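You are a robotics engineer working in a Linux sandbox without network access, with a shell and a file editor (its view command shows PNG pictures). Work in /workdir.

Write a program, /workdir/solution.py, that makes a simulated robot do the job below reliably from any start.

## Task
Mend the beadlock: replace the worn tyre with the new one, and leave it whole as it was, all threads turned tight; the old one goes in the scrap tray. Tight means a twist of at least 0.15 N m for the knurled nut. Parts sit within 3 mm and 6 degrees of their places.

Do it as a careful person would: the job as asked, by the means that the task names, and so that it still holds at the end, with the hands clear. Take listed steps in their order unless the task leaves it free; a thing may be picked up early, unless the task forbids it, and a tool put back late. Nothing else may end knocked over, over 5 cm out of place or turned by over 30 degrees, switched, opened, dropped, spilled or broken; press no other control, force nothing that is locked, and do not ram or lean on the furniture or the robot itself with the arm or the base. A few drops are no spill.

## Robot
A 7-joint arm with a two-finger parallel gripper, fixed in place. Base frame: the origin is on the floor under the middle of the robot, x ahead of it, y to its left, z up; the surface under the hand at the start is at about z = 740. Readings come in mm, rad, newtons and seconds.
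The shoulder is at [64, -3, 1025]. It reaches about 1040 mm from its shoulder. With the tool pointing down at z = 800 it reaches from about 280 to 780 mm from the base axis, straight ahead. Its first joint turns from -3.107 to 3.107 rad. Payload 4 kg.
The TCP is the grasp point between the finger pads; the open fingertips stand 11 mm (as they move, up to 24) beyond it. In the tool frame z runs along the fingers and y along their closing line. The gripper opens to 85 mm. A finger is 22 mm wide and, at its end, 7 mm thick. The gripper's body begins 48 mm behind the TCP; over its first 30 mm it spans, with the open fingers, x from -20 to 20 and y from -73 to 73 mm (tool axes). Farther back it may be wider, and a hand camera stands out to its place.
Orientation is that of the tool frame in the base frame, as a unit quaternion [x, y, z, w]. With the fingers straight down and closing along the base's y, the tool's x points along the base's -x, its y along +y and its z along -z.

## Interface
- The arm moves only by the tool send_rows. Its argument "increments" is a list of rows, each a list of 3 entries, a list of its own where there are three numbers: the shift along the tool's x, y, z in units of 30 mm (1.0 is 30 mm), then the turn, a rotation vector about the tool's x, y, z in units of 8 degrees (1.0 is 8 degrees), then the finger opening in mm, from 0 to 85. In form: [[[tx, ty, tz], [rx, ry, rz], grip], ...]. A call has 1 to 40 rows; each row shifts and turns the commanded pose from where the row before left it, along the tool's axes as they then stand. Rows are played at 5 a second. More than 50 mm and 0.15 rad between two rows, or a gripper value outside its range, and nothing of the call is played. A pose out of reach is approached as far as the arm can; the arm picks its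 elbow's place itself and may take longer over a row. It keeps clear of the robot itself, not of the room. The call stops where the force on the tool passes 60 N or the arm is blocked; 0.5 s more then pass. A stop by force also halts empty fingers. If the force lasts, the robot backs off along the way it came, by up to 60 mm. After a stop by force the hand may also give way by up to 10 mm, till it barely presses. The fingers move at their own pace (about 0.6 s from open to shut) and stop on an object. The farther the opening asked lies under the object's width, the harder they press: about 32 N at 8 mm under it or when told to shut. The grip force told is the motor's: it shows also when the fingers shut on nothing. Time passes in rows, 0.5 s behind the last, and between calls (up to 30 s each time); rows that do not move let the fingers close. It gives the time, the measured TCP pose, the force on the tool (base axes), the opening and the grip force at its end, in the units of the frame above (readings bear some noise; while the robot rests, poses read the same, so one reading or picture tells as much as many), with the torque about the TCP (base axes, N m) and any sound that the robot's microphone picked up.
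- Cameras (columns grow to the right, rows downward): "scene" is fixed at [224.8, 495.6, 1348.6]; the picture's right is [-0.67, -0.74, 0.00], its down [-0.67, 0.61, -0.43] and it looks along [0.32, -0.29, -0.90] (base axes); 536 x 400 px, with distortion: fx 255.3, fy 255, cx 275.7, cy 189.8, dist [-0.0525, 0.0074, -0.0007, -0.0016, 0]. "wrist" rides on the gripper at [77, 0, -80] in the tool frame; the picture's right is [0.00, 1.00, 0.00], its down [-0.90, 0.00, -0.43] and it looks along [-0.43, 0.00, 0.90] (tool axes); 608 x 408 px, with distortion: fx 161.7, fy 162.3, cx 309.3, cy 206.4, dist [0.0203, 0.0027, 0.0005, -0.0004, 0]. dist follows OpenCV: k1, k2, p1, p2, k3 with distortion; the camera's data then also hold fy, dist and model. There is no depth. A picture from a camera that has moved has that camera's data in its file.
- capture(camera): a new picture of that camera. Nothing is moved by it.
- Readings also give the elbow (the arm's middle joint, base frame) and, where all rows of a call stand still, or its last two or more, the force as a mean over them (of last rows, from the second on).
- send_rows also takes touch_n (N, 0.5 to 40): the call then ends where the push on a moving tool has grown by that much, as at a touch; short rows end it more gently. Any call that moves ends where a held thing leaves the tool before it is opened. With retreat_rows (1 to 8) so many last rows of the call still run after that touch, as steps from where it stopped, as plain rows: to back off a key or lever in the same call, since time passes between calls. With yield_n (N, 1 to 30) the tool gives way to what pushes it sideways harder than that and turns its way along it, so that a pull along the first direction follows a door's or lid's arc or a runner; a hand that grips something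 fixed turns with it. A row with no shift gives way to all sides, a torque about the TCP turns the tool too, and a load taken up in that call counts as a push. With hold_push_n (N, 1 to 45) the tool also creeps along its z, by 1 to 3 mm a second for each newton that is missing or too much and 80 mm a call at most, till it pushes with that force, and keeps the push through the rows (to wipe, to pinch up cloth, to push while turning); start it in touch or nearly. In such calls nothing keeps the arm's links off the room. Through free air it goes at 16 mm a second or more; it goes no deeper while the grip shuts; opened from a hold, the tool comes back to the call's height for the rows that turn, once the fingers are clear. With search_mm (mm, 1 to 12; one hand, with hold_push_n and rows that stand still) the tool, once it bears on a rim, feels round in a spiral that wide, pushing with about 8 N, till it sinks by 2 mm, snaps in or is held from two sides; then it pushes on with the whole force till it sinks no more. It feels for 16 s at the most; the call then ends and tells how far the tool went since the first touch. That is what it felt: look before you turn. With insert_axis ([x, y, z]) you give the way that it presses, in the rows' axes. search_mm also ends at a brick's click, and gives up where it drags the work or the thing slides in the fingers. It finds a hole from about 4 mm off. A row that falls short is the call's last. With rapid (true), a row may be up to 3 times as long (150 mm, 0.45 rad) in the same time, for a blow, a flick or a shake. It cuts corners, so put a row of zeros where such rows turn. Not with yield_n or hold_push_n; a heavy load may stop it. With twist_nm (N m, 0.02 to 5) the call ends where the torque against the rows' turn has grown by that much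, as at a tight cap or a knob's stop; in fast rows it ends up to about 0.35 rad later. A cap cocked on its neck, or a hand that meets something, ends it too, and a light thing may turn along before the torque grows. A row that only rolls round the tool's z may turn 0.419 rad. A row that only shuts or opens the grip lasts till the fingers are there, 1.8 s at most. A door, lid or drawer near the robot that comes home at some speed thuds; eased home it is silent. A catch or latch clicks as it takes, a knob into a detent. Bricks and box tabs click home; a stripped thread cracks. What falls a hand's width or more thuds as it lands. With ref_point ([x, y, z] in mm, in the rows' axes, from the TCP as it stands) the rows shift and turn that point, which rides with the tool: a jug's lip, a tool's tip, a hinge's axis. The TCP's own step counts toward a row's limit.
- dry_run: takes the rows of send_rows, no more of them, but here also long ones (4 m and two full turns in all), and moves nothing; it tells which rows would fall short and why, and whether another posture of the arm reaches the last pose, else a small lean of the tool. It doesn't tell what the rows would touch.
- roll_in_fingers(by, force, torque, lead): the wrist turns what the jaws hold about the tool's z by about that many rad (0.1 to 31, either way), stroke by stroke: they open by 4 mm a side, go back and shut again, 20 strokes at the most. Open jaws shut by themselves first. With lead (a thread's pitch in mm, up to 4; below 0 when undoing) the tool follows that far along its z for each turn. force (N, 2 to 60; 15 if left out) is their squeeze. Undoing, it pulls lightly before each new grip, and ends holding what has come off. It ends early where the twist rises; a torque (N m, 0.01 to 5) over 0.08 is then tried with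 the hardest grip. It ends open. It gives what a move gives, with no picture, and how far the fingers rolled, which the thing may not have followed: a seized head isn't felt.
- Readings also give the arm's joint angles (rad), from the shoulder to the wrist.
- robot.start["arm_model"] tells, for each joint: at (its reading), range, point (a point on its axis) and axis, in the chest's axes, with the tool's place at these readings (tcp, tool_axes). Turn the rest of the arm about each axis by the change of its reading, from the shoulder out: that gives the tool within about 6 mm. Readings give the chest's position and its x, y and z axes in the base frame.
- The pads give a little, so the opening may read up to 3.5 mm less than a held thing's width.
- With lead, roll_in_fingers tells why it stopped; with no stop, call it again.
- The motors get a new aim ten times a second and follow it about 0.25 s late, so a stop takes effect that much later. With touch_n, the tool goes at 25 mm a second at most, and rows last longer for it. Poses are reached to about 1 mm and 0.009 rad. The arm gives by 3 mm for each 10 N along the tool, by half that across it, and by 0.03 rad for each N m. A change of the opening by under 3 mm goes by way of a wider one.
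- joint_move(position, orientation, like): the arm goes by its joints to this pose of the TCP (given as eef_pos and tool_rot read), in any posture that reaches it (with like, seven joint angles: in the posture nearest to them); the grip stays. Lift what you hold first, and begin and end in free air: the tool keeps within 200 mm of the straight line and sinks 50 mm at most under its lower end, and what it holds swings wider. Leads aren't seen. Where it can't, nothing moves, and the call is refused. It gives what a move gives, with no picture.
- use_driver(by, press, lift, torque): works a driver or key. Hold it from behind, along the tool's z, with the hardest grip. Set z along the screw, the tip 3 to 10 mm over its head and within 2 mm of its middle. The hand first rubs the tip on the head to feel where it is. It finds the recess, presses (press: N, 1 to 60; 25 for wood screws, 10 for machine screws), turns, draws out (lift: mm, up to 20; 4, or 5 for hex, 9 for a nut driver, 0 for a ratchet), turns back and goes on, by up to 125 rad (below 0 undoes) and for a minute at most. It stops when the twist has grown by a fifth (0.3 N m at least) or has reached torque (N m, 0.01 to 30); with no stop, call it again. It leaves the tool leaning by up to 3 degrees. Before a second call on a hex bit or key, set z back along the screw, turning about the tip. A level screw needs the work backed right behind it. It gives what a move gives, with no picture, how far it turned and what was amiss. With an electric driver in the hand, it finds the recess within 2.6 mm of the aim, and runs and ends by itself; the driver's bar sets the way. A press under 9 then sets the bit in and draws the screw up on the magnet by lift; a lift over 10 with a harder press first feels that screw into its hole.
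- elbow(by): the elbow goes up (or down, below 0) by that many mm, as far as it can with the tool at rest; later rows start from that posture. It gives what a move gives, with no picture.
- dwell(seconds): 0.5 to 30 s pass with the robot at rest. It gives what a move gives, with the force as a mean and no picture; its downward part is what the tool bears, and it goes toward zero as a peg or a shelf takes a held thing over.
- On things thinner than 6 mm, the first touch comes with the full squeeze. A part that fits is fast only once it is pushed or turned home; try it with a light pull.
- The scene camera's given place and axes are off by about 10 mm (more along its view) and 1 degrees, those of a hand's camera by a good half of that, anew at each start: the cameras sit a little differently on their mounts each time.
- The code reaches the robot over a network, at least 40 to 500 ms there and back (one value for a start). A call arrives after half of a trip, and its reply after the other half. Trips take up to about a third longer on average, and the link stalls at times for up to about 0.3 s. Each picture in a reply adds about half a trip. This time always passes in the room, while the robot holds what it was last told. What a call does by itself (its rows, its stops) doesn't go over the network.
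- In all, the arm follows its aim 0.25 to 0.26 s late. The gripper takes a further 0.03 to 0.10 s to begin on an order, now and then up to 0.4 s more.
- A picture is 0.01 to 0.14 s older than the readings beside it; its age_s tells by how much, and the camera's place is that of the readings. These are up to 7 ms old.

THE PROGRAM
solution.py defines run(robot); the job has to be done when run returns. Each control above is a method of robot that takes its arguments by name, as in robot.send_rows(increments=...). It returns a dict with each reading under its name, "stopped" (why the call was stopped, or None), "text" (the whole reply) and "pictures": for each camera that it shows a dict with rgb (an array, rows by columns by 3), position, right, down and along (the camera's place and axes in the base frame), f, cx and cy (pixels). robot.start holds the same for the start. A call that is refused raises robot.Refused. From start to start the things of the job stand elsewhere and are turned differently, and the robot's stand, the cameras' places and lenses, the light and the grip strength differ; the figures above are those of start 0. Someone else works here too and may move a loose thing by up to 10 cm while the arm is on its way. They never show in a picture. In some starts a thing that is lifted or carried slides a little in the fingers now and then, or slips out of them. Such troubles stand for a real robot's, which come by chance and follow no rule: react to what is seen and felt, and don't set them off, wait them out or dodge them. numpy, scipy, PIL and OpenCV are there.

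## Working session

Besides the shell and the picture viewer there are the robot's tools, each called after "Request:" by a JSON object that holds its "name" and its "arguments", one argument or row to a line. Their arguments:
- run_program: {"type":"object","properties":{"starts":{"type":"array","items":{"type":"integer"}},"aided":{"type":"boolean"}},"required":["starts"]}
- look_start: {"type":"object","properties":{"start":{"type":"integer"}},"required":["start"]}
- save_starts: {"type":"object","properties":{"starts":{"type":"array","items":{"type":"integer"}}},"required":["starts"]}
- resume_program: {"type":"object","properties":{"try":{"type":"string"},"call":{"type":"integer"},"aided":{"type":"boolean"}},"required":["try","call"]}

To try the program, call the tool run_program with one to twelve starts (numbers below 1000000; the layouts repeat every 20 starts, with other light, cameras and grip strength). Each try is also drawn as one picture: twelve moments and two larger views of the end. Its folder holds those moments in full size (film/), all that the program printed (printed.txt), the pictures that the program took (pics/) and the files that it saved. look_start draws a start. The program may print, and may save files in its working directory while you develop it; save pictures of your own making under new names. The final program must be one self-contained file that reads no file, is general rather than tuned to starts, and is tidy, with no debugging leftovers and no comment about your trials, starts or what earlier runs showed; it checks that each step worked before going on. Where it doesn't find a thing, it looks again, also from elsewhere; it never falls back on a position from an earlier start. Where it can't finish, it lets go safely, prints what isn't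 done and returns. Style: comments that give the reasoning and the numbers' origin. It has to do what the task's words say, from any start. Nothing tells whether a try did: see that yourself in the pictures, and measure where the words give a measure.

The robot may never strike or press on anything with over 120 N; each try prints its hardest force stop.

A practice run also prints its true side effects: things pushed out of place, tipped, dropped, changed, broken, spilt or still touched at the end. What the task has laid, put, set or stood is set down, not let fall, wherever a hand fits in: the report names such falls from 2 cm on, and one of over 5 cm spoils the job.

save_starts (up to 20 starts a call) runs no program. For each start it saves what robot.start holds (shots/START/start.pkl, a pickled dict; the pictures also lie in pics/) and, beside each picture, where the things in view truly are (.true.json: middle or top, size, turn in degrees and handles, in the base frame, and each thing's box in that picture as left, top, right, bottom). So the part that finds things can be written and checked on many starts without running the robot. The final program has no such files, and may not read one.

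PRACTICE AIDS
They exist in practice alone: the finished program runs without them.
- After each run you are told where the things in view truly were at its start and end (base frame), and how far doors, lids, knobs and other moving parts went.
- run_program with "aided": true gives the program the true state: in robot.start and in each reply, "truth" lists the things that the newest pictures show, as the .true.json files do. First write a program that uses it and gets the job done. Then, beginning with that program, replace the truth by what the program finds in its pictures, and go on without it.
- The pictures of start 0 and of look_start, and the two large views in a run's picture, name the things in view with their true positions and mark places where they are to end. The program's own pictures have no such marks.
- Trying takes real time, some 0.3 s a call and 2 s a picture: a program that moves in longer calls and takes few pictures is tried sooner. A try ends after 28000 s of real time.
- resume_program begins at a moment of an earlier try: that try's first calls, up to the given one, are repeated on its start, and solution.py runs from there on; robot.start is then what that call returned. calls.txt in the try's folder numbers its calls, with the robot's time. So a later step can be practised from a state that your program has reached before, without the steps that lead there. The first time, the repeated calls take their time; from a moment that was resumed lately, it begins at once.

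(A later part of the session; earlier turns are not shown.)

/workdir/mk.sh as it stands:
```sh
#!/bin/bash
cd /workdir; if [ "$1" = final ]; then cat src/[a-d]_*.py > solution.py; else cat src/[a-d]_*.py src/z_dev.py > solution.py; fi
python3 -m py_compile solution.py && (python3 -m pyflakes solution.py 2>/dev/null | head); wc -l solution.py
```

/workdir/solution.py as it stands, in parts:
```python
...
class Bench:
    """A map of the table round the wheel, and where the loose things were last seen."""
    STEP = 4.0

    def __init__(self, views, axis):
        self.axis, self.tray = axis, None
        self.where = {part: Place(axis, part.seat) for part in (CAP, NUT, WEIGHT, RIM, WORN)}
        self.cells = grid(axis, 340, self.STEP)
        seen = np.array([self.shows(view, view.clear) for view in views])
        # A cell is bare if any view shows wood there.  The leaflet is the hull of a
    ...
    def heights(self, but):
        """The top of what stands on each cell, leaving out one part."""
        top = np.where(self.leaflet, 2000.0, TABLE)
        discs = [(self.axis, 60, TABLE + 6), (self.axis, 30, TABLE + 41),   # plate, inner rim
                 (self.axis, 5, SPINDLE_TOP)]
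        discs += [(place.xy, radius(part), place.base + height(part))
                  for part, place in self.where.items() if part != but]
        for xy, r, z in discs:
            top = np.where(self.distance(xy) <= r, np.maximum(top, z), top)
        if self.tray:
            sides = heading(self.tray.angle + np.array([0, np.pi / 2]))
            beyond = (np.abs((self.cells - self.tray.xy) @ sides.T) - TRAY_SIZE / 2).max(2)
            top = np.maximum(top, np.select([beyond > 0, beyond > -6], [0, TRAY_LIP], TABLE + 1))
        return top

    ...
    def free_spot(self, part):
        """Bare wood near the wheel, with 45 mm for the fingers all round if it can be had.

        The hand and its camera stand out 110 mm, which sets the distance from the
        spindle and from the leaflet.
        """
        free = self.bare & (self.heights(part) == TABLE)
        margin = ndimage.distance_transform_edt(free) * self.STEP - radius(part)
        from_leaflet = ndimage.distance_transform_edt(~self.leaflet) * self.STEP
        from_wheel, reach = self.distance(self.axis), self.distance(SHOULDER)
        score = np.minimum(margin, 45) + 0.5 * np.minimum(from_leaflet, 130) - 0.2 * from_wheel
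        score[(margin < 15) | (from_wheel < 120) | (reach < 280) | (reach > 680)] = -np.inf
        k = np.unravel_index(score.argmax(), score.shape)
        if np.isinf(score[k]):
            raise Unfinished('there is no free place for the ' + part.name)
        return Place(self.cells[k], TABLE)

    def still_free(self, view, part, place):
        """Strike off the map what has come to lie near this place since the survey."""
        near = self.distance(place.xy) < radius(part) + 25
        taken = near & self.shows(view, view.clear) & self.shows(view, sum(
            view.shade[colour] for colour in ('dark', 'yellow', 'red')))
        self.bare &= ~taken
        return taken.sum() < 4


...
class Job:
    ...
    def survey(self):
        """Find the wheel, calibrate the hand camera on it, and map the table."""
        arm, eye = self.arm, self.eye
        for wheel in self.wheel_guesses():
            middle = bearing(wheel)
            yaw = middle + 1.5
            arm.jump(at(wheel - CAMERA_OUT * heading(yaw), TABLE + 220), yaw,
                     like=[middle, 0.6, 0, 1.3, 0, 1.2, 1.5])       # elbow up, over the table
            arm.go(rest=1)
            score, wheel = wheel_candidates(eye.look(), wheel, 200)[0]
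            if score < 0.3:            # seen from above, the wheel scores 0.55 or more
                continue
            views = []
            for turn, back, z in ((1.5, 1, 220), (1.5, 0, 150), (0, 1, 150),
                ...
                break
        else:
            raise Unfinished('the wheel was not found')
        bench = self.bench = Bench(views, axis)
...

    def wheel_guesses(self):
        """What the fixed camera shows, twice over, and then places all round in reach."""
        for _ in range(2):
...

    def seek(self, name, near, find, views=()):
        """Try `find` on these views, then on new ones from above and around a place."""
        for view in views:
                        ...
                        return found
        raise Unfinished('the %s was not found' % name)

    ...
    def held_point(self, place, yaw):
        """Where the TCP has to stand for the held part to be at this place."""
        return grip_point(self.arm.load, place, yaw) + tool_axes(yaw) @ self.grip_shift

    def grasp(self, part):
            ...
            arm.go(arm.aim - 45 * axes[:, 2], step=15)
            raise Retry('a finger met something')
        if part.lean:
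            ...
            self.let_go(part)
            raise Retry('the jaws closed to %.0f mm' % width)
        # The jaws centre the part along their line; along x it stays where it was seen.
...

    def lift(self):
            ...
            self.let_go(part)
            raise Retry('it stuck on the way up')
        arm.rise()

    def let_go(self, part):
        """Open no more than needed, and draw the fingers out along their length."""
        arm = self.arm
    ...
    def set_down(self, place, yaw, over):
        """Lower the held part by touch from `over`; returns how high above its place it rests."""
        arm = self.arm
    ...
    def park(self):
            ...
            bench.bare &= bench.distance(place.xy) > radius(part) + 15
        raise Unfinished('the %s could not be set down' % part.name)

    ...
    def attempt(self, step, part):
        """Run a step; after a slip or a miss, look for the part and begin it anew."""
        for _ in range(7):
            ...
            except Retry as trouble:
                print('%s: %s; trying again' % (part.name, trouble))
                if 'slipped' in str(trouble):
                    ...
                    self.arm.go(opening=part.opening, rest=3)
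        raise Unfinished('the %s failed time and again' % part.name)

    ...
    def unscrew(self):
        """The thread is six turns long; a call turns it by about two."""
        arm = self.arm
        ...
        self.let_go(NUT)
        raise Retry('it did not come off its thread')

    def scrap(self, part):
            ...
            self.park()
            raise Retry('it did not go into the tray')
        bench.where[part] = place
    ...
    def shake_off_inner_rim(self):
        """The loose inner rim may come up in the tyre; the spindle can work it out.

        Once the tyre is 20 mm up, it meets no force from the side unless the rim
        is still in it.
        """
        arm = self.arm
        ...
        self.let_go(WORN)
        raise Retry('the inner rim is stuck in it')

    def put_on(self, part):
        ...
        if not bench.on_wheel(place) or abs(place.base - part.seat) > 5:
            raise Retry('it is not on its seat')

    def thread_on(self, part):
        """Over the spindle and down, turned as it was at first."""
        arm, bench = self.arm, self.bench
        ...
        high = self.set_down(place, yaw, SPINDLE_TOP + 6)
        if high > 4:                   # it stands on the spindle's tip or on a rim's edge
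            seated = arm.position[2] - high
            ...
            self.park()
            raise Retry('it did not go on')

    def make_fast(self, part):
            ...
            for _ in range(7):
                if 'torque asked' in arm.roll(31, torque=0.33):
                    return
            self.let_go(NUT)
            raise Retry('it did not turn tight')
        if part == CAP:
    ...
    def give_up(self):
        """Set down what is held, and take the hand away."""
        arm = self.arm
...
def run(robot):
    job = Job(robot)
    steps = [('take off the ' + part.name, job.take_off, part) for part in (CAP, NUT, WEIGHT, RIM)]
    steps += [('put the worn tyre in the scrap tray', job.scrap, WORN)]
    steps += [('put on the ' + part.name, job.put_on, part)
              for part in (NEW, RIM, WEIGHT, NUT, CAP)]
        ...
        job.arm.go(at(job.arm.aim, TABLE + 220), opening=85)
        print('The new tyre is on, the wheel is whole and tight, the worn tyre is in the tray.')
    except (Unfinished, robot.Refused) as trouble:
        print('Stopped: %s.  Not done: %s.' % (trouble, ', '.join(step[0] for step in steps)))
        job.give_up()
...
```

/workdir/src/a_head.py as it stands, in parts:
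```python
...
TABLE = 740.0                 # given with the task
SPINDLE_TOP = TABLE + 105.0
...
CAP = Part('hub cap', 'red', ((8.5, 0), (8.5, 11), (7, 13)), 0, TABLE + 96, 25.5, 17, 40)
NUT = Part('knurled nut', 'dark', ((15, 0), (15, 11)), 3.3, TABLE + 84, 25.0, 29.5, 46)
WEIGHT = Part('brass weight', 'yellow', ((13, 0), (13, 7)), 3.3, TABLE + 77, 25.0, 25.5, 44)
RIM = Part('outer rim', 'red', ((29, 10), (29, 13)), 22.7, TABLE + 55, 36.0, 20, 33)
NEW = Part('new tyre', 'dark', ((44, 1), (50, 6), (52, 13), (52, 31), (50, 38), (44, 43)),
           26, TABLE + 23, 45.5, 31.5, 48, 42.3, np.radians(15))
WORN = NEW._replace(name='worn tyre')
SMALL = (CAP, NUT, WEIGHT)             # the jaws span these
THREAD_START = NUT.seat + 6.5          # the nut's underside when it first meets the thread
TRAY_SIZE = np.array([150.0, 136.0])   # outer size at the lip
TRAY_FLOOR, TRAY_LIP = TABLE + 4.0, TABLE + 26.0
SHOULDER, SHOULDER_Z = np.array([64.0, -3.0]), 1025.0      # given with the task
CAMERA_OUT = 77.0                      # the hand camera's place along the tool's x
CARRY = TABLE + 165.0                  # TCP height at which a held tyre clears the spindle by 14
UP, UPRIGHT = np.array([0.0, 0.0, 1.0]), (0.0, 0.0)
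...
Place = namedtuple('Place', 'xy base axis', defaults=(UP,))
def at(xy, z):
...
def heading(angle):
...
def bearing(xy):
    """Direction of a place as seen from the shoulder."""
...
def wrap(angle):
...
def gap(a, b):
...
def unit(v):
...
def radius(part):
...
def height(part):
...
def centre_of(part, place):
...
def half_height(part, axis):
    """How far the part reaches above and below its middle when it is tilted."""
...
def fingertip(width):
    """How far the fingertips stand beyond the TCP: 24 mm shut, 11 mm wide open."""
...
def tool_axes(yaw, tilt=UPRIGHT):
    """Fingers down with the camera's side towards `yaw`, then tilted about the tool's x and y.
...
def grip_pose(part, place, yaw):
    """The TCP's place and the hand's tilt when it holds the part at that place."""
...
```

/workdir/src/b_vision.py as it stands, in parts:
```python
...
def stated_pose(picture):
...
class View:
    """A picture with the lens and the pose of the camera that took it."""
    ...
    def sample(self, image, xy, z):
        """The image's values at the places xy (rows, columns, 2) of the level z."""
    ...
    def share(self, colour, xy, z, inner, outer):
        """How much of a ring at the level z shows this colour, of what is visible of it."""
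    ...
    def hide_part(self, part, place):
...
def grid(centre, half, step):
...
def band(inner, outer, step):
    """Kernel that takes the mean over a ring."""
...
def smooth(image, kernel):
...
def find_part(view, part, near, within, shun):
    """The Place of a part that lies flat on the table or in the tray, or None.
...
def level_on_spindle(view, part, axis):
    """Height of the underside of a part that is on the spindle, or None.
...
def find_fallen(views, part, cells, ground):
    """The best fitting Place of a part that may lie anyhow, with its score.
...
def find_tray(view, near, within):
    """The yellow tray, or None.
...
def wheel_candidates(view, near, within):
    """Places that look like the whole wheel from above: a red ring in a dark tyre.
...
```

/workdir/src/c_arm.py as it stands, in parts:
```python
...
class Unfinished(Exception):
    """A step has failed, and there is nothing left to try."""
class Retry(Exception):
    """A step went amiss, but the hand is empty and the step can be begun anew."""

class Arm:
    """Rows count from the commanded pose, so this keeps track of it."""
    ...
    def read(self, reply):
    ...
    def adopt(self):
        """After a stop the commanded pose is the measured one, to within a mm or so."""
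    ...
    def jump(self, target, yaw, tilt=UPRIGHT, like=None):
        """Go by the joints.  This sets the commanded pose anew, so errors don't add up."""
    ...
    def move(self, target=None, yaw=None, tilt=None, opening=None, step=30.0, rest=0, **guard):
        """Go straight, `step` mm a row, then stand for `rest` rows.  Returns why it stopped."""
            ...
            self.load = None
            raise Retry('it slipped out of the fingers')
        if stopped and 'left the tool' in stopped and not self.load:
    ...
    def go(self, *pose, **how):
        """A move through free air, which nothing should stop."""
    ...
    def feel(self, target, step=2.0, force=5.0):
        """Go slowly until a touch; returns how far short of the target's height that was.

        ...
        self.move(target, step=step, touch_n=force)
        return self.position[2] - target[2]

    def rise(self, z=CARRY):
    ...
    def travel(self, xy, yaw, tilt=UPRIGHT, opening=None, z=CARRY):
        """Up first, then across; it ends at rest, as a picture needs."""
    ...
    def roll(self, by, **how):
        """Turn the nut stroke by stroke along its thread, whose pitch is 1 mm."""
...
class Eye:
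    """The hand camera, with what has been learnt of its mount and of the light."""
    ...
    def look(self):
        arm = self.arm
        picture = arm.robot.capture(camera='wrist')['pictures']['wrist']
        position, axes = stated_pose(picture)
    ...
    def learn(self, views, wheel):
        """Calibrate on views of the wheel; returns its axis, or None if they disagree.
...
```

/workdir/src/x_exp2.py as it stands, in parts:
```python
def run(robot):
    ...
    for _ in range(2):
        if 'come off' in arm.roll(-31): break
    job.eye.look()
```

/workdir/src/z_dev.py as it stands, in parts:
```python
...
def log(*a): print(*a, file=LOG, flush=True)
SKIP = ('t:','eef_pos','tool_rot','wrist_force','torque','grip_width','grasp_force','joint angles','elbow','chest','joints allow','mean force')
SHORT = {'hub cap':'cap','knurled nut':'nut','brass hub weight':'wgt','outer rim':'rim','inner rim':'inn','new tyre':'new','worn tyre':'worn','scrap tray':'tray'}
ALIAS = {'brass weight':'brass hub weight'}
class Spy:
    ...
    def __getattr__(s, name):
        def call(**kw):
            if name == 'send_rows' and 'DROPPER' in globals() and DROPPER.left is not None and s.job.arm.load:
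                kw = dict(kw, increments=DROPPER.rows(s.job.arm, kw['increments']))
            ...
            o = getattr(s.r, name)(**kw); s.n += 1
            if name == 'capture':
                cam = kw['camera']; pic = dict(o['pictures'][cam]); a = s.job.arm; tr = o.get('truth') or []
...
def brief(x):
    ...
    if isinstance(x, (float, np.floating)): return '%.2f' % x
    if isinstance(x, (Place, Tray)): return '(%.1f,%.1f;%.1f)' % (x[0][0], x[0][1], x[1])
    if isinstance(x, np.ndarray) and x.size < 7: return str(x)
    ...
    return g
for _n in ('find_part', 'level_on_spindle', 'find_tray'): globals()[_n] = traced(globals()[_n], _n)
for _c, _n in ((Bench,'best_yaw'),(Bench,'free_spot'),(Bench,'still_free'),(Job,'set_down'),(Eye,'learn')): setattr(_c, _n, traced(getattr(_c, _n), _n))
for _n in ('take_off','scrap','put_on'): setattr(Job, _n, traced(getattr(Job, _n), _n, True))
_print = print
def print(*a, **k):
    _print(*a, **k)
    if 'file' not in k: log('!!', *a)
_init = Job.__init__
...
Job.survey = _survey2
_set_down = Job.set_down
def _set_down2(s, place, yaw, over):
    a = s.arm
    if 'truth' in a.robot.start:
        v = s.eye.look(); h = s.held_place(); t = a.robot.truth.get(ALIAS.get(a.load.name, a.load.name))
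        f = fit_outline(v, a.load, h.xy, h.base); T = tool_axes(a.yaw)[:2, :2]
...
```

View /workdir/v/t.png

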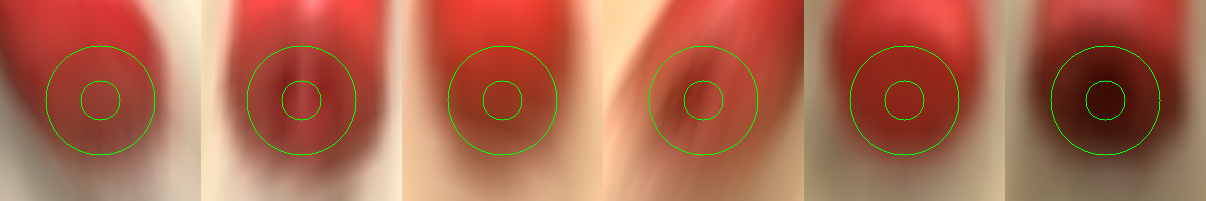

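```bash
cd /workdir && cat > src/d_job.py <<'E'
# ------------------------------------------------------------------ the table
def hand_points(opening):
    """Points on the hand in tool axes: fingers, knuckles, body, camera and wrist."""
    half, tip = opening / 2, fingertip(opening)
    section = [(half + 8, tip), (half + 12, tip - 20), (half + 24, tip - 40), (75, -48), (40, -48)]
    points = [(x, side * y, z) for y, z in section for side in (-1, 1) for x in (-14, 14)]
    points += [(x, y, -58) for x in (50, 80, 108) for y in (-30, 0, 30)]
    points += [(*(46 * heading(k * np.pi / 3)), z) for k in range(6) for z in (-90, -160, -230)]
    return np.array(points)


class Bench:
    """A map of the table round the wheel, and where the loose things were last seen."""
    STEP = 4.0

    def __init__(self, views, axis):
        self.axis, self.tray = axis, None
        self.where = {part: Place(axis, part.seat) for part in (CAP, NUT, WEIGHT, RIM, WORN)}
        self.cells = grid(axis, 340, self.STEP)
        seen = np.array([self.shows(view, view.clear) for view in views])
        # A cell is bare if any view shows wood there.  The leaflet is the hull of a
        # large white patch, which takes in its prints.
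        self.bare = np.any(seen & [self.shows(view, view.shade['wood']) for view in views], 0)
        white = np.sum(seen & [self.shows(view, view.shade['white']) for view in views], 0)
        white = (white > 0.4 * seen.sum(0)) & ~self.bare
        patches, count = ndimage.label(ndimage.binary_dilation(white, iterations=3))
        leaflet = np.zeros(white.shape, np.uint8)
        for k in range(1, count + 1):
            points = np.argwhere(white & (patches == k))[:, ::-1]
            if len(points) * self.STEP ** 2 > 60 ** 2:
                cv2.fillConvexPoly(leaflet, cv2.convexHull(points.astype(np.int32)), 1)
        self.leaflet = (leaflet > 0) & ~self.bare

    def shows(self, view, image):
        return smooth(view.sample(image, self.cells, TABLE), band(0, 6, self.STEP)) > 0.6

    def distance(self, xy):
        return np.linalg.norm(self.cells - xy, axis=2)

    def distance_from(self, region):
        return ndimage.distance_transform_edt(~region) * self.STEP

    def beyond_tray(self, xy):
        sides = heading(self.tray.angle + np.array([0, np.pi / 2]))
        return (np.abs((xy - self.tray.xy) @ sides.T) - TRAY_SIZE / 2).max(-1)

    def on_wheel(self, place):
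        return gap(place.xy, self.axis) < 5 and place.axis[2] == 1

    def in_the_open(self, place):
        """Flat on the table, and far enough from the tyre for the fingers."""
        return place.base == TABLE and place.axis[2] == 1 and gap(place.xy, self.axis) > 80

    def settle(self, part, place):
        """Round a fallen part's pose off to what it rests on.

        Its height is measured to 3 mm, and its tilt to 8 degrees.  The jaws take a
        small part from above at up to 40 degrees.
        """
        floor = TRAY_FLOOR if self.beyond_tray(place.xy) < 0 else TABLE
        if place.axis[2] < np.cos(np.radians(40 if part in SMALL else 8)):
            return place
        if gap(place.xy, self.axis) < 5:
            return Place(self.axis, place.base)
        return Place(place.xy, floor if place.base < floor + 5 else place.base)

    def heights(self, but):
        """The top of what stands on each cell, leaving out one part."""
        top = np.where(self.leaflet, 2000.0, TABLE)
        discs = [(self.axis, 60, TABLE + 6), (self.axis, 30, TABLE + 41),   # plate, inner rim
                 (self.axis, 5, SPINDLE_TOP)]
        discs += [(place.xy, radius(part), place.base + height(part))
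                  for part, place in self.where.items() if part != but]
        for xy, r, z in discs:
            top = np.where(self.distance(xy) <= r, np.maximum(top, z), top)
        if self.tray:
            beyond = self.beyond_tray(self.cells)
            top = np.maximum(top, np.select([beyond > 0, beyond > -6], [0, TRAY_LIP], TABLE + 1))
        return top

    def ground(self, part, near, within):
        """What a part that fell near this place could rest on; 0 where it cannot be."""
        top = ndimage.maximum_filter(self.heights(part), 3)
        top[self.distance(self.axis) < 12] = part.seat
        top[(self.distance(near) > within) | (top > CARRY)] = 0
        top[(self.distance_from(self.bare) > 40) & (self.distance(self.axis) > 80)
            & (self.beyond_tray(self.cells) > 0)] = 0                       # off the table
        if part.lean:
            top[self.distance(self.where[NEW if part == WORN else WORN].xy) < 50] = 0
        return top

    def room(self, top, tcp, axes, opening):
        """How near the hand comes to anything on the table, or to the end of the arm's reach.

        By the arm's model the wrist lies 310 mm behind the TCP, and keeps between
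        245 and 735 mm from the shoulder.
        """
        hand = tcp + hand_points(opening) @ axes.T
        near = (top > TABLE + 5) & (self.distance(tcp[:2]) < 160 + 100 * np.hypot(*axes[:2, 2]))
        beside = np.linalg.norm(hand[:, None, :2] - self.cells[near], axis=2)
        free = np.maximum(beside, hand[:, None, 2] - top[near]).min(initial=50)
        reach = np.linalg.norm(tcp - 310 * axes[:, 2] - at(SHOULDER, SHOULDER_Z))
        return float(min(free, reach - 250, 730 - reach))

    def best_yaw(self, part, place, wishes, pitch=0.0, enough=25):
        """The hand's turn for this part and place: with enough room, and near a wish.

        The last joint turns 3.05 either way of the bearing.  Leaning towards the
        robot adds reach, so a level tyre is pinched within 1.3 of that side.
        """
        top, middle, wishes = self.heights(part), bearing(place.xy), np.array(wishes)
        low, high = (-2.7, -0.3) if part.lean and place.axis[2] == 1 else (-2.85, 2.85)

        def merit(yaw):
            tcp, tilt = grip_pose(part, place, yaw)
            room = self.room(top, tcp, tool_axes(yaw, tilt + [0, pitch]), part.opening + 6)
            return min(room, enough) - 5 * np.abs(wrap(yaw - wishes)).min()

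        turns = np.r_[np.clip(wrap(wishes - middle), low, high), np.arange(low, high, 0.15)]
        return float(max(middle + turns, key=merit))

    def free_spot(self, part):
        """Bare wood near the wheel, with 45 mm for the fingers all round if it can be had.

        The hand and its camera stand out 110 mm, which sets the distance from the
        spindle and from the leaflet.
        """
        margin = self.distance_from(~self.bare | (self.heights(part) > TABLE)) - radius(part)
        from_wheel, reach = self.distance(self.axis), self.distance(SHOULDER)
        score = (np.minimum(margin, 45) - 0.2 * from_wheel
                 + 0.5 * np.minimum(self.distance_from(self.leaflet), 130))
        score[(margin < 15) | (from_wheel < 120) | (reach < 280) | (reach > 680)] = -np.inf
        k = np.unravel_index(score.argmax(), score.shape)
        if np.isinf(score[k]):
            raise Unfinished('there is no free place for the ' + part.name)
        return Place(self.cells[k], TABLE)

    def still_free(self, view, part, place):
        """Strike off the map what has come to lie near this place since the survey."""
        near = self.distance(place.xy) < radius(part) + (10 if part.lean else 25)
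        taken = near & self.shows(view, view.clear) & self.shows(view, sum(
            view.shade[colour] for colour in ('dark', 'yellow', 'red')))
        taken &= self.heights(part) == TABLE
        self.bare &= ~taken
        return taken.sum() < 4

    def standpoint(self, xy):
        """The nearest place over which the hand can turn right round."""
        reach = self.distance(SHOULDER)
        free = (self.distance_from(self.leaflet) > 145) & (reach > 290) & (reach < 660)
        distance = np.where(free, self.distance(xy), np.inf)
        return self.cells[np.unravel_index(distance.argmin(), distance.shape)]


# -------------------------------------------------------------------- the job
class Job:
    def __init__(self, robot):
        self.arm = Arm(robot)
        self.eye = Eye(self.arm)
        self.bench = None
        self.turned = dict.fromkeys((CAP, NUT, WEIGHT, RIM, WORN, NEW), 0.0)   # since the start
        self.grip_yaw, self.grip_shift = 0.0, np.zeros(3)
        self.setbacks = 0              # in the present step
        self.astray = False            # the part in question may lie anyhow

    # ---- finding things
    def survey(self):
        """Find the wheel, calibrate the hand camera on it, and map the table."""
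        arm, eye = self.arm, self.eye
        for wheel in self.wheel_guesses():
            middle = bearing(wheel)
            yaw = middle + 1.5
            arm.jump(at(wheel - CAMERA_OUT * heading(yaw), TABLE + 220), yaw,
                     like=[middle, 0.6, 0, 1.3, 0, 1.2, 1.5])       # elbow up, over the table
            arm.go(rest=1)
            score, wheel = wheel_candidates(eye.look(), wheel, 200)[0]
            if score < 0.3:            # seen from above, the wheel scores 0.55 or more
                continue
            views = []
            for turn, back, z in ((1.5, 1, 220), (1.5, 0, 150), (0, 1, 150),
                                  (-1.5, 1, 220), (-1.5, 0, 150)):
                yaw = bearing(wheel) + turn
                arm.go(at(wheel - back * CAMERA_OUT * heading(yaw), TABLE + z), yaw, rest=2)
                views.append(eye.look())
            axis = eye.learn(views, wheel)
            if axis is not None:
                break
        else:
            raise Unfinished('the wheel was not found')
        bench = self.bench = Bench(views, axis)
        bench.tray = self.seek('scrap tray', axis, lambda view: find_tray(view, axis, 320), views)
        bench.where[NEW] = self.seek(NEW.name, axis,
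                                     lambda view: self.spot(view, NEW, axis, 320), views)
        bench.bare |= bench.distance(bench.where[NEW].xy) < radius(NEW) + 8

    def wheel_guesses(self):
        """What the fixed camera shows, twice over, and then places all round in reach."""
        for _ in range(2):
            picture = self.arm.robot.capture(camera='scene')['pictures']['scene']
            view = View(picture, *stated_pose(picture))
            for score, xy in wheel_candidates(view, SHOULDER, 800):
                if score > 0.15 and 300 < gap(xy, SHOULDER) < 720:
                    yield xy
        ahead = bearing(self.arm.position)
        for turn in (0, 0.5, -0.5):
            yield SHOULDER + 480 * heading(ahead + turn)

    def seek(self, name, near, find, views):
        """Try `find` on these views, then on new ones from above and around a place."""
        for view in views:
            found = find(view)
            if found:
                return found
        top, middle = self.bench.heights(None), bearing(near)
        for out, way in ((0, 0), (110, np.pi), (130, -1.6), (130, 1.6), (110, 0)):
            over = near + out * heading(middle + way)
            for yaw in (bearing(over) - 1.5, bearing(over) + 1.5):
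                tcp = at(over - CAMERA_OUT * heading(yaw), CARRY)
                if self.bench.room(top, tcp, tool_axes(yaw), 85) > 10:
                    load = self.arm.load
                    self.arm.travel(tcp, yaw, (load.lean, 0) if load else UPRIGHT,
                                    None if load else 85)
                    found = find(self.look())
                    if found:
                        return found
        raise Unfinished('the %s was not found' % name)

    def look(self):
        view, arm = self.eye.look(), self.arm
        if arm.load:
            view.hide_part(arm.load, self.held_place())
        return view

    def spot(self, view, part, near, within=160):
        """Where this view shows the part: on the spindle or lying flat near a place."""
        bench = self.bench
        if gap(near, bench.axis) < 100 and 40 < gap(view.position, bench.axis) < 140 \
                and part in bench.where:
            base = level_on_spindle(view, part, bench.axis)
            if base is not None:
                return Place(bench.axis, base)
        shun = [(bench.axis, 40 + radius(part))]
        shun += [(place.xy, radius(other)) for other, place in bench.where.items()
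                 if other != part and other.colour == part.colour]
        place = find_part(view, part, near, within, shun)
        return None if place and part == NEW and place.base == TRAY_FLOOR else place

    def hover(self, part, place, yaw):
        """Go to where the fingers point at the part; higher if it stands askew."""
        target, tilt = grip_pose(part, place, yaw)
        along = tool_axes(yaw, tilt)[:, 2]
        back = np.clip((CARRY - target[2]) / -along[2], 45, 130)
        self.arm.travel(target - back * along, yaw, tilt, part.opening if part.lean else 60,
                        CARRY if place.axis[2] == 1 else CARRY + 50)

    def usual_yaw(self, part, place):
        """Mid-range of the arm, or a little off it so as not to repeat a failure."""
        off = 0.5 * ((self.setbacks + 1) % 3 - 1) if self.setbacks > 1 else 0
        return self.bench.best_yaw(part, place, [bearing(place.xy) - np.pi / 2 + off])

    def locate(self, part):
        """Measure the part from above it, following it if someone has moved it."""
        where = self.bench.where
        for _ in range(0 if self.astray else 3):
            last = where[part]
            self.hover(part, last, self.usual_yaw(part, last))
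            place = self.spot(self.look(), part, last.xy)
            if place is None:
                break
            where[part] = place
            if gap(place.xy, last.xy) < 8:
                return place
        where[part], self.astray = self.examine(part), False
        return where[part]

    def examine(self, part):
        """Find a part however it lies: from high up, and then from close by."""
        bench = self.bench
        around = bench.axis + 180 * heading(bearing(bench.axis) + np.array([np.pi, 1.6, -1.6]))
        mistaken = []
        for near in [bench.where[part].xy, bench.axis, *around]:
            views = self.views_round(part, near, CARRY + 20, bearing(near) + np.pi / 4)
            for _ in range(2):
                ground = bench.ground(part, near, 260)
                for xy in mistaken:
                    ground[bench.distance(xy) < radius(part)] = 0
                place, score = find_fallen(views, part, bench.cells, ground)
                if score < 0.3:
                    break
                top = centre_of(part, place)[2] + half_height(part, place.axis)
                close = self.views_round(part, place.xy, top + 35 if part in SMALL else CARRY + 30,
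                                         np.arctan2(place.axis[1], place.axis[0]))
                ground = bench.ground(part, place.xy, 10 + radius(part) / 2)
                checked, score = find_fallen(close, part, bench.cells, ground)
                if score > 0.45:       # a part scores 0.5 to 0.8, other things' edges about 0.3
                    return bench.settle(part, checked)
                mistaken.append(place.xy)
        raise Unfinished('the %s was not found' % part.name)

    def views_round(self, part, xy, lowest, first):
        """Four views a quarter turn apart, as low over a place as the hand has room to turn."""
        arm, bench = self.arm, self.bench
        over, top = bench.standpoint(xy), bench.heights(part)
        middle = bearing(over)
        yaws = middle + np.sort(wrap(first + np.arange(4) * np.pi / 2 - middle).clip(-2.85, 2.85))
        z = lowest
        while z < CARRY and min(bench.room(top, at(over + 15 * heading(yaw), z), tool_axes(yaw), 85)
                                for yaw in np.arange(0, 2 * np.pi, 0.4)) < 12:
            z += 15
        views = []
        for yaw in yaws if arm.yaw < bearing(arm.position) else yaws[::-1]:
            if not views:
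                arm.travel(over + 15 * heading(yaw), yaw, opening=85, z=max(z, CARRY + 20))
            arm.go(at(over + 15 * heading(yaw), z), yaw, rest=2)
            views.append(self.look())
        return views

    # ---- taking and setting down
    def held_place(self):
        arm = self.arm
        middle = self.held_point(Place(np.zeros(2), 0.0), arm.yaw)
        return Place((arm.position - middle)[:2], arm.position[2] - middle[2])

    def held_point(self, place, yaw):
        """Where the TCP has to stand for the held part to be at this place."""
        tcp, tilt = grip_pose(self.arm.load, place, yaw)
        return tcp + tool_axes(yaw, tilt) @ self.grip_shift

    def grasp(self, part, place, yaw=None, widths=None):
        arm, bench = self.arm, self.bench
        if bench.on_wheel(place) and abs(place.base - part.seat) < 5:
            place = place._replace(base=part.seat)
        bench.where[part] = place
        yaw = self.usual_yaw(part, place) if yaw is None else yaw
        self.hover(part, place, yaw)
        target, tilt = grip_pose(part, place, yaw)
        axes = tool_axes(yaw, tilt)
        # On a tyre the inner finger has less play than the outer one.
        entry = target + axes[:, 1] * (2.5 if part.lean else 0)
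        # 45 mm back, the fingertips clear whatever may have been pushed under them.
        arm.go(entry - 45 * axes[:, 2], opening=part.opening, step=20)
        arm.feel(entry, step=5, force=7)
        if (entry - arm.position) @ axes[:, 2] > 2.5:
            arm.go(arm.aim - 45 * axes[:, 2], step=15)
            raise Retry('a finger met something')
        if part.lean:
            arm.go(target, opening=part.width + 6.5, rest=1)
        arm.go(opening=0, rest=4)
        width, (least, most) = arm.width, widths or (part.width, part.width)
        if not least - 3 < width < most + 3:
            self.let_go(part)
            raise Retry('the jaws closed to %.0f mm' % width)
        # The jaws centre the part along their line; along x it stays where it was seen.
        arm.load, arm.load_width, self.grip_yaw = part, width, yaw
        self.grip_shift = (arm.position - target) @ axes * [1, 0, 1]

    def lift(self):
        """Slowly until the part is clear of the spindle or its neighbours; then level it."""
        arm, part = self.arm, self.arm.load
        place = self.bench.where[part]
        start = grip_pose(part, place, self.grip_yaw)[0][2]
        underside = centre_of(part, place)[2] - half_height(part, place.axis)
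        on_spindle = gap(place.xy, self.bench.axis) < radius(part) + 5
        clear = SPINDLE_TOP + 3 if on_spindle else underside + 26
        if arm.move(at(arm.aim, start + clear - underside), step=5, touch_n=15):
            arm.feel(at(arm.aim, start - 3))
            self.let_go(part)
            raise Retry('it stuck on the way up')
        arm.rise(max(CARRY, start + SPINDLE_TOP + 14 - underside))
        arm.go(tilt=(part.lean, 0))

    def let_go(self, part):
        """Open no more than needed, and draw the fingers out along their length."""
        arm = self.arm
        if arm.load:
            self.turned[part] += arm.yaw - self.grip_yaw
        arm.load = None
        if part.lean:
            arm.go(opening=part.width + 8.5, rest=2)
            arm.go(arm.aim + 3 * arm.axes[:, 1], opening=part.opening)
        else:
            arm.go(opening=part.opening, rest=3)
        arm.go(arm.aim - 45 * arm.axes[:, 2], step=15)
        arm.rise()

    def set_down(self, place, yaw, over):
        """Lower the held part by touch from `over`; returns how high above its place it rests."""
        arm = self.arm
        target = self.held_point(place, yaw)
        arm.go(at(target, target[2] + over - place.base), yaw, step=20, rest=1)
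        if target[2] + 20 < arm.aim[2] and place.base < TRAY_LIP:
            if arm.move(target + 12 * UP, step=5, touch_n=5):
                return arm.position[2] - target[2]
        arm.feel(target - 8 * UP)
        return arm.position[2] - target[2]

    def park(self, pitch=0.0):
        """Set the held part down on free table; `pitch` tips the hand over first."""
        arm, bench, part = self.arm, self.bench, self.arm.load
        for _ in range(6):
            place = bench.free_spot(part)
            sideways = bearing(place.xy) + np.array([-1, 1] if pitch else [-1]) * np.pi / 2
            yaw = bench.best_yaw(part, place, sideways, pitch)
            arm.travel(self.held_point(place, yaw), yaw, (part.lean, 0))
            if not bench.still_free(self.look(), part, place):
                continue
            arm.go(tilt=(part.lean, pitch))
            if self.set_down(place, yaw, TABLE + height(NEW) + 8) < 10:
                bench.where[part] = place
                return self.let_go(part)
            bench.bare &= bench.distance(place.xy) > radius(part) + 15
        raise Unfinished('the %s could not be set down' % part.name)

    def find_flat(self, part):
        """Locate a part.  If it lies askew or on top of things, lay it on the table first."""
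        for _ in range(6):
            place = self.locate(part)
            if self.bench.on_wheel(place) or self.bench.in_the_open(place):
                return place
            print('%s: it lies badly; laying it flat' % part.name)
            self.lay_flat(part, place)
            self.astray = True
        raise Unfinished('the %s would not lie flat' % part.name)

    def lay_flat(self, part, place):
        """A tyre or the rim is gripped as ever, with the hand tilted as it is.

        A small part is gripped from above.  If it lies on its side, that is across
        its diameter and with its top towards the camera; with the hand tipped by
        60 degrees it then drops the last 30 onto its base.  The same move tips an
        upturned cap onto its side.
        """
        bench, pitch = self.bench, 0.0
        if part in SMALL:
            top_way = np.arctan2(place.axis[1], place.axis[0])
            ways = np.array([top_way] if part == CAP else [top_way, top_way + np.pi])
            underside = centre_of(part, place)[2] - half_height(part, place.axis)
            # Close under the tyre, it is taken with the edge of the pads.
            out = place.xy - bench.axis
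            beside = underside < NEW.seat and np.linalg.norm(out) < 70
            spot = Place(place.xy + 7 * beside * unit(out),
                         TABLE if underside < TABLE + 4 else underside)
            on_side = abs(place.axis[2]) < 0.75
            yaw = (bench.best_yaw(part, spot, ways, enough=10) if on_side
                   else self.usual_yaw(part, spot))
            if place.axis[2] < -0.75 or (on_side and np.abs(wrap(yaw - ways)).min() < 0.5):
                pitch = np.radians(60)
            self.grasp(part, spot, yaw, (height(part), np.hypot(part.width, height(part))))
        else:
            self.grasp(part, place)
        self.lift()
        self.park(pitch)

    # ---- the steps
    def attempt(self, step, part):
        """Run a step; after a slip or a miss, look for the part and begin it anew."""
        arm = self.arm
        for self.setbacks in range(8):
            try:
                return step(part)
            except Retry as trouble:
                print('%s: %s; trying again' % (part.name, trouble))
                self.astray = True
                if isinstance(trouble, Slipped):
                    below = arm.position[:2] - part.aside * heading(arm.yaw - np.pi / 2)
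                    self.bench.where[part] = Place(below, TABLE)
                    arm.go(opening=part.opening, rest=3)
        raise Unfinished('the %s failed time and again' % part.name)

    def take_off(self, part):
        place = self.find_flat(part)
        if gap(place.xy, self.bench.axis) > 100:       # it lies well clear already
            return
        self.grasp(part, place)
        if part == NUT and self.bench.on_wheel(place):
            self.unscrew()
        self.lift()
        self.park()

    def unscrew(self):
        """The thread is six turns long; a call turns it by about two."""
        arm = self.arm
        if self.setbacks:              # if it fell back, it only lies on the thread
            start = arm.aim.copy()
            if not arm.move(start + 8 * UP, step=1, touch_n=6):
                return
            arm.go(start)
        arm.load = None                # the fingers open between the strokes
        for _ in range(6):
            stopped = arm.roll(-31)
            if 'come off' in stopped:
                arm.load, self.grip_shift = NUT, np.zeros(3)
                return
            if stopped:
                break
        self.let_go(NUT)
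        raise Retry('it did not come off its thread')

    def scrap(self, part):
        arm, bench = self.arm, self.bench
        place = self.locate(part)
        if place.base != TRAY_FLOOR or place.axis[2] < 1:
            self.grasp(part, place)
            if bench.on_wheel(place):
                self.shake_off_inner_rim()
            self.lift()
            self.put_in_tray(part)
            place = self.locate(part)
        if place.base != TRAY_FLOOR or place.axis[2] < 1:
            raise Retry('it does not lie in the tray')
        # Where the inner rim is missing, the stand's blue plate shows in its place.
        yaw = bearing(bench.axis) - np.pi / 2
        arm.travel(bench.axis - 50 * heading(yaw), yaw, opening=60)
        if self.look().share('blue', bench.axis, TABLE + 35, 12, 22) > 0.6:
            raise Unfinished('the inner rim is no longer on the spindle')

    def shake_off_inner_rim(self):
        """The loose inner rim may come up in the tyre; the spindle can work it out.

        Once the tyre is 20 mm up, it meets no force from the side unless the rim
        is still in it.
        """
        arm = self.arm
        seated, across = arm.aim.copy(), arm.axes[:, 0]
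        for size in (3.5, 4.5, 5.5, 5.5):
            for k in range(1, 7):
                arm.go(seated + 2.5 * k * UP + across * size * (-1) ** k, step=4, rest=1)
            pushes = []
            for side in (-1, 1):
                arm.go(seated + 22 * UP + across * 5 * side, step=4, rest=4)
                pushes.append(arm.force @ across)
            arm.go(seated + 22 * UP, step=4)
            if pushes[0] - pushes[1] < 1.5:
                return
            arm.feel(seated)
        self.let_go(WORN)
        raise Retry('the inner rim is stuck in it')

    def put_in_tray(self, part):
        arm, bench = self.arm, self.bench
        for _ in range(5):
            last = Place(bench.tray.xy, TRAY_FLOOR)
            yaw = self.usual_yaw(part, last)
            # Held back by 45 mm, the tyre doesn't hide the tray.
            arm.travel(self.held_point(last, yaw)[:2] - 45 * heading(yaw), yaw, (part.lean, 0))
            bench.tray = self.seek('scrap tray', last.xy,
                                   lambda view: find_tray(view, last.xy, 140), [self.look()])
            if gap(bench.tray.xy, last.xy) > 25:
                continue
            place = Place(bench.tray.xy, TRAY_FLOOR)
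            yaw = bench.best_yaw(part, place, [yaw])
            arm.travel(self.held_point(place, yaw), yaw, (part.lean, 0))
            if self.set_down(place, yaw, TRAY_LIP + 15) < 10:     # on the lip it would be 22
                bench.where[part] = place
                return self.let_go(part)
        self.park()
        raise Retry('it did not go into the tray')

    def put_on(self, part):
        bench = self.bench
        place = self.find_flat(part)
        self.grasp(part, place)
        # One that fell onto its seat can stay; but only a fresh snap shows that the cap holds.
        if part == CAP or not bench.on_wheel(place) or place.base > part.seat + (
                10 if part == NUT else 5):
            self.lift()
            self.thread_on(part)
        bench.where[part] = Place(bench.axis, part.seat)
        if part == NUT:
            self.tighten()
        if part == CAP:
            self.snap_on()
        self.let_go(part)
        place = self.locate(part)
        if not bench.on_wheel(place) or abs(place.base - part.seat) > 5:
            raise Retry('it is not on its seat')

    def thread_on(self, part):
        """Over the spindle and down, turned as it was at first."""
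        arm, bench = self.arm, self.bench
        middle = bearing(bench.axis)
        yaw = middle - np.pi / 2
        if part in (CAP, WEIGHT, RIM):
            yaw = middle + np.clip(wrap(self.grip_yaw - self.turned[part] - middle), -2.7, 2.7)
        place = Place(bench.axis, THREAD_START if part == NUT else part.seat)
        arm.travel(self.held_point(place, yaw), yaw, (part.lean, 0))
        arm.heard = ''
        high = self.set_down(place, yaw, SPINDLE_TOP + 6)
        if high > 4:                   # it stands on the spindle's tip or on a rim's edge
            seated = arm.position[2] - high
            arm.move(rest=3, hold_push_n=6, search_mm=7 if part.lean else 5)
            arm.adopt()
            high = arm.position[2] - seated
        if high > 6:
            arm.move(at(arm.aim, CARRY), step=5, touch_n=15)
            self.park()
            raise Retry('it did not go on')

    def tighten(self):
        """To twice the 0.15 N m asked for, as the reading chatters by up to 0.1."""
        self.arm.load = None           # the fingers open between the strokes
        for _ in range(7):
            stopped = self.arm.roll(31, torque=0.33)
            if 'torque asked' in stopped:
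                return
            if 'nothing' in stopped:
                break
        self.let_go(NUT)
        raise Retry('it did not turn tight')

    def snap_on(self):
        """The cap snaps home at about 10 N; the sound may be told only with the next call."""
        arm = self.arm
        for force in (14, 20):
            arm.feel(arm.aim - 16 * UP, force=force)
            arm.go(rest=1)
            if 'snap' in arm.heard:
                return
        self.let_go(CAP)
        raise Retry('it did not snap on')

    def give_up(self):
        """Set down what is held, and take the hand away."""
        arm = self.arm
        for _ in range(2):
            try:
                if arm.load:
                    self.park()
                arm.go(opening=min(max(arm.width + 14, arm.opening), 85), rest=3)
                return arm.rise(CARRY + 30)
            except (Retry, Unfinished, arm.robot.Refused):
                if arm.load:
                    arm.load = None
                    arm.feel(at(arm.aim, TABLE + 20), step=5)


def run(robot):
    job = Job(robot)
    steps = [('take off the ' + part.name, job.take_off, part) for part in (CAP, NUT, WEIGHT, RIM)]
    steps += [('put the worn tyre in the scrap tray', job.scrap, WORN)]
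    steps += [('put on the ' + part.name, job.put_on, part)
              for part in (NEW, RIM, WEIGHT, NUT, CAP)]
    try:
        job.survey()
        while steps:
            job.attempt(*steps[0][1:])
            del steps[0]
        job.arm.go(at(job.arm.aim, TABLE + 220), opening=85)
        print('The new tyre is on, the wheel is whole and tight, the worn tyre is in the tray.')
    except (Unfinished, robot.Refused) as trouble:
        print('Stopped: %s.  Not done: %s.' % (trouble, ', '.join(step[0] for step in steps)))
        job.give_up()
E
python3 - <<'E'
def sub(f, pairs):
    s = open(f).read()
    for a, b in pairs:
        assert s.count(a) == 1, (f, s.count(a), a)
        s = s.replace(a, b)
    open(f, 'w').write(s)
sub('/workdir/src/c_arm.py', [
("class Arm:", '''class Slipped(Retry):
    """The held part has fallen out of the fingers."""


class Arm:'''),
("raise Retry('it slipped", "raise Slipped('it slipped"),
('"""Go slowly until a touch; returns how far short of the target\'s height that was.', '"""Go slowly until a touch.'),
("        return self.position[2] - target[2]\n", ""),
])
sub('/workdir/src/z_dev.py', [
("    if isinstance(x, (Place, Tray)):", "    if isinstance(x, Place) and x.axis[2] < 1: return '(%.1f,%.1f;%.1f tilt %.0f az %.0f)' % (x[0][0], x[0][1], x[1], np.degrees(np.arccos(x.axis[2])), np.degrees(np.arctan2(x.axis[1], x.axis[0])))\n    if type(x) is tuple: return ' '.join(map(brief, x))\n    if isinstance(x, (Place, Tray)):"),
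("('find_part', 'level_on_spindle', 'find_tray')", "('find_part', 'level_on_spindle', 'find_tray', 'find_fallen', 'hollow')"),
("(Job,'set_down'),", "(Job,'set_down'),(Job,'examine'),(View,'share'),"),
("    if 'truth' in a.robot.start:\n        v = s.eye", "    if 'truth' in a.robot.start and HELD:\n        v = s.eye"),
("_set_down = Job.set_down\n", "_set_down = Job.set_down; HELD = False\n"),
])
s=open('/workdir/src/z_dev.py').read()
s=s.replace(",(View,'share'),",",").replace("_print = print\n","_share = View.share\ndef _share2(s, colour, *a):\n    r = _share(s, colour, *a)\n    if colour == 'blue': log('     blue share %.2f' % r)\n    return r\nView.share = _share2\n_print = print\n")
open('/workdir/src/z_dev.py','w').write(s)
E
./mk.sh; awk 'length>100{print FILENAME": "FNR}' src/[a-d]_*.py
```

```text
1459 solution.py
```

```bash
cd /workdir && cat > src/y_drop.py <<'E'


# ---- development only: let go of the held part at a random moment of a carry, to practise recovery
import random
DROP_P = 0.6
class Dropper:
    mode = None; done = set()
    def rows(s, job, rows):
        arm = job.arm; moving = [i for i, r in enumerate(rows) if np.linalg.norm(r[0]) > 0.01]
        if not moving: return None
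        d = arm.axes @ np.array(rows[0][0]); flat = abs(d[2]) < 0.5 * np.linalg.norm(d)
        if s.mode == 'lift':
            s.left -= len(moving)
            if s.left >= 0 and not flat: return None
            k = max(0, min(len(moving) - 1, s.left + len(moving))) if not flat else 0
        else:
            if not flat: return None
            f = random.random() ** 1.5
            k = int(len(moving) * (f if gap(arm.position, job.bench.axis) < 60 else 0.999 - f))
        g = arm.load_width + 10; still = [[0, 0, 0], [0, 0, 0]]
        out = rows[:k + 3][-34:] if k < 31 else rows[:34]; k = min(k, len(out) - 1)
        out = [[a, b, g if i >= k else h] for i, (a, b, h) in enumerate(out)] + [still + [g]] * 2 + [still + [0.0]] * 4
        log('     DROP', s.mode, k); s.mode = None
        return out
DROPPER = Dropper()
_attempt0, _lift0 = Job.attempt, Job.lift
def _attempt1(s, step, part):
    if s.bench and not DROPPER.done: random.seed(int(s.bench.axis[0] * 1e6)); DROPPER.done.add(0)
    DROPPER.want = random.random() < DROP_P; DROPPER.mode = None
    return _attempt0(s, step, part)
def _lift1(s):
    if DROPPER.want:
        DROPPER.want = False; DROPPER.mode = 'lift' if random.random() < 0.25 else 'travel'; DROPPER.left = random.randint(1, 11)
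    return _lift0(s)
Job.attempt, Job.lift = _attempt1, _lift1
E
python3 - <<'E'
s=open('/workdir/src/z_dev.py').read()
a=s.index("            if name == 'send_rows' and 'DROPPER'"); b=s.index("            if name == 'capture'")
s=s[:a]+"""            rows = name == 'send_rows' and 'DROPPER' in globals() and DROPPER.mode and s.job.arm.load and DROPPER.rows(s.job, kw['increments'])
            if rows: kw = dict(increments=rows)
            o = getattr(s.r, name)(**kw); s.n += 1
            if rows: o['stopped'] = 'dropped on purpose'
"""+s[b:]
s=s.replace("    _print(*a, **k)\n    if 'file' not in k: log('!!', *a)","    if 'file' in k or 'DROPPER' not in globals() or 'again' not in a[0] or 'Stop' in a[0]: _print(*a, **k)\n    if 'file' not in k: log('!!', *a)")
open('/workdir/src/z_dev.py','w').write(s)
E
cat > mk.sh <<'E'
#!/bin/bash
cd /workdir
case "$1" in
 final) cat src/[a-d]_*.py > solution.py;;
 drop) cat src/[a-d]_*.py src/y_drop.py src/z_dev.py > solution.py;;
 *) cat src/[a-d]_*.py src/z_dev.py > solution.py;;
esac
python3 -m py_compile solution.py; wc -l solution.py
E
./mk.sh drop
```

```text
1494 solution.py
```

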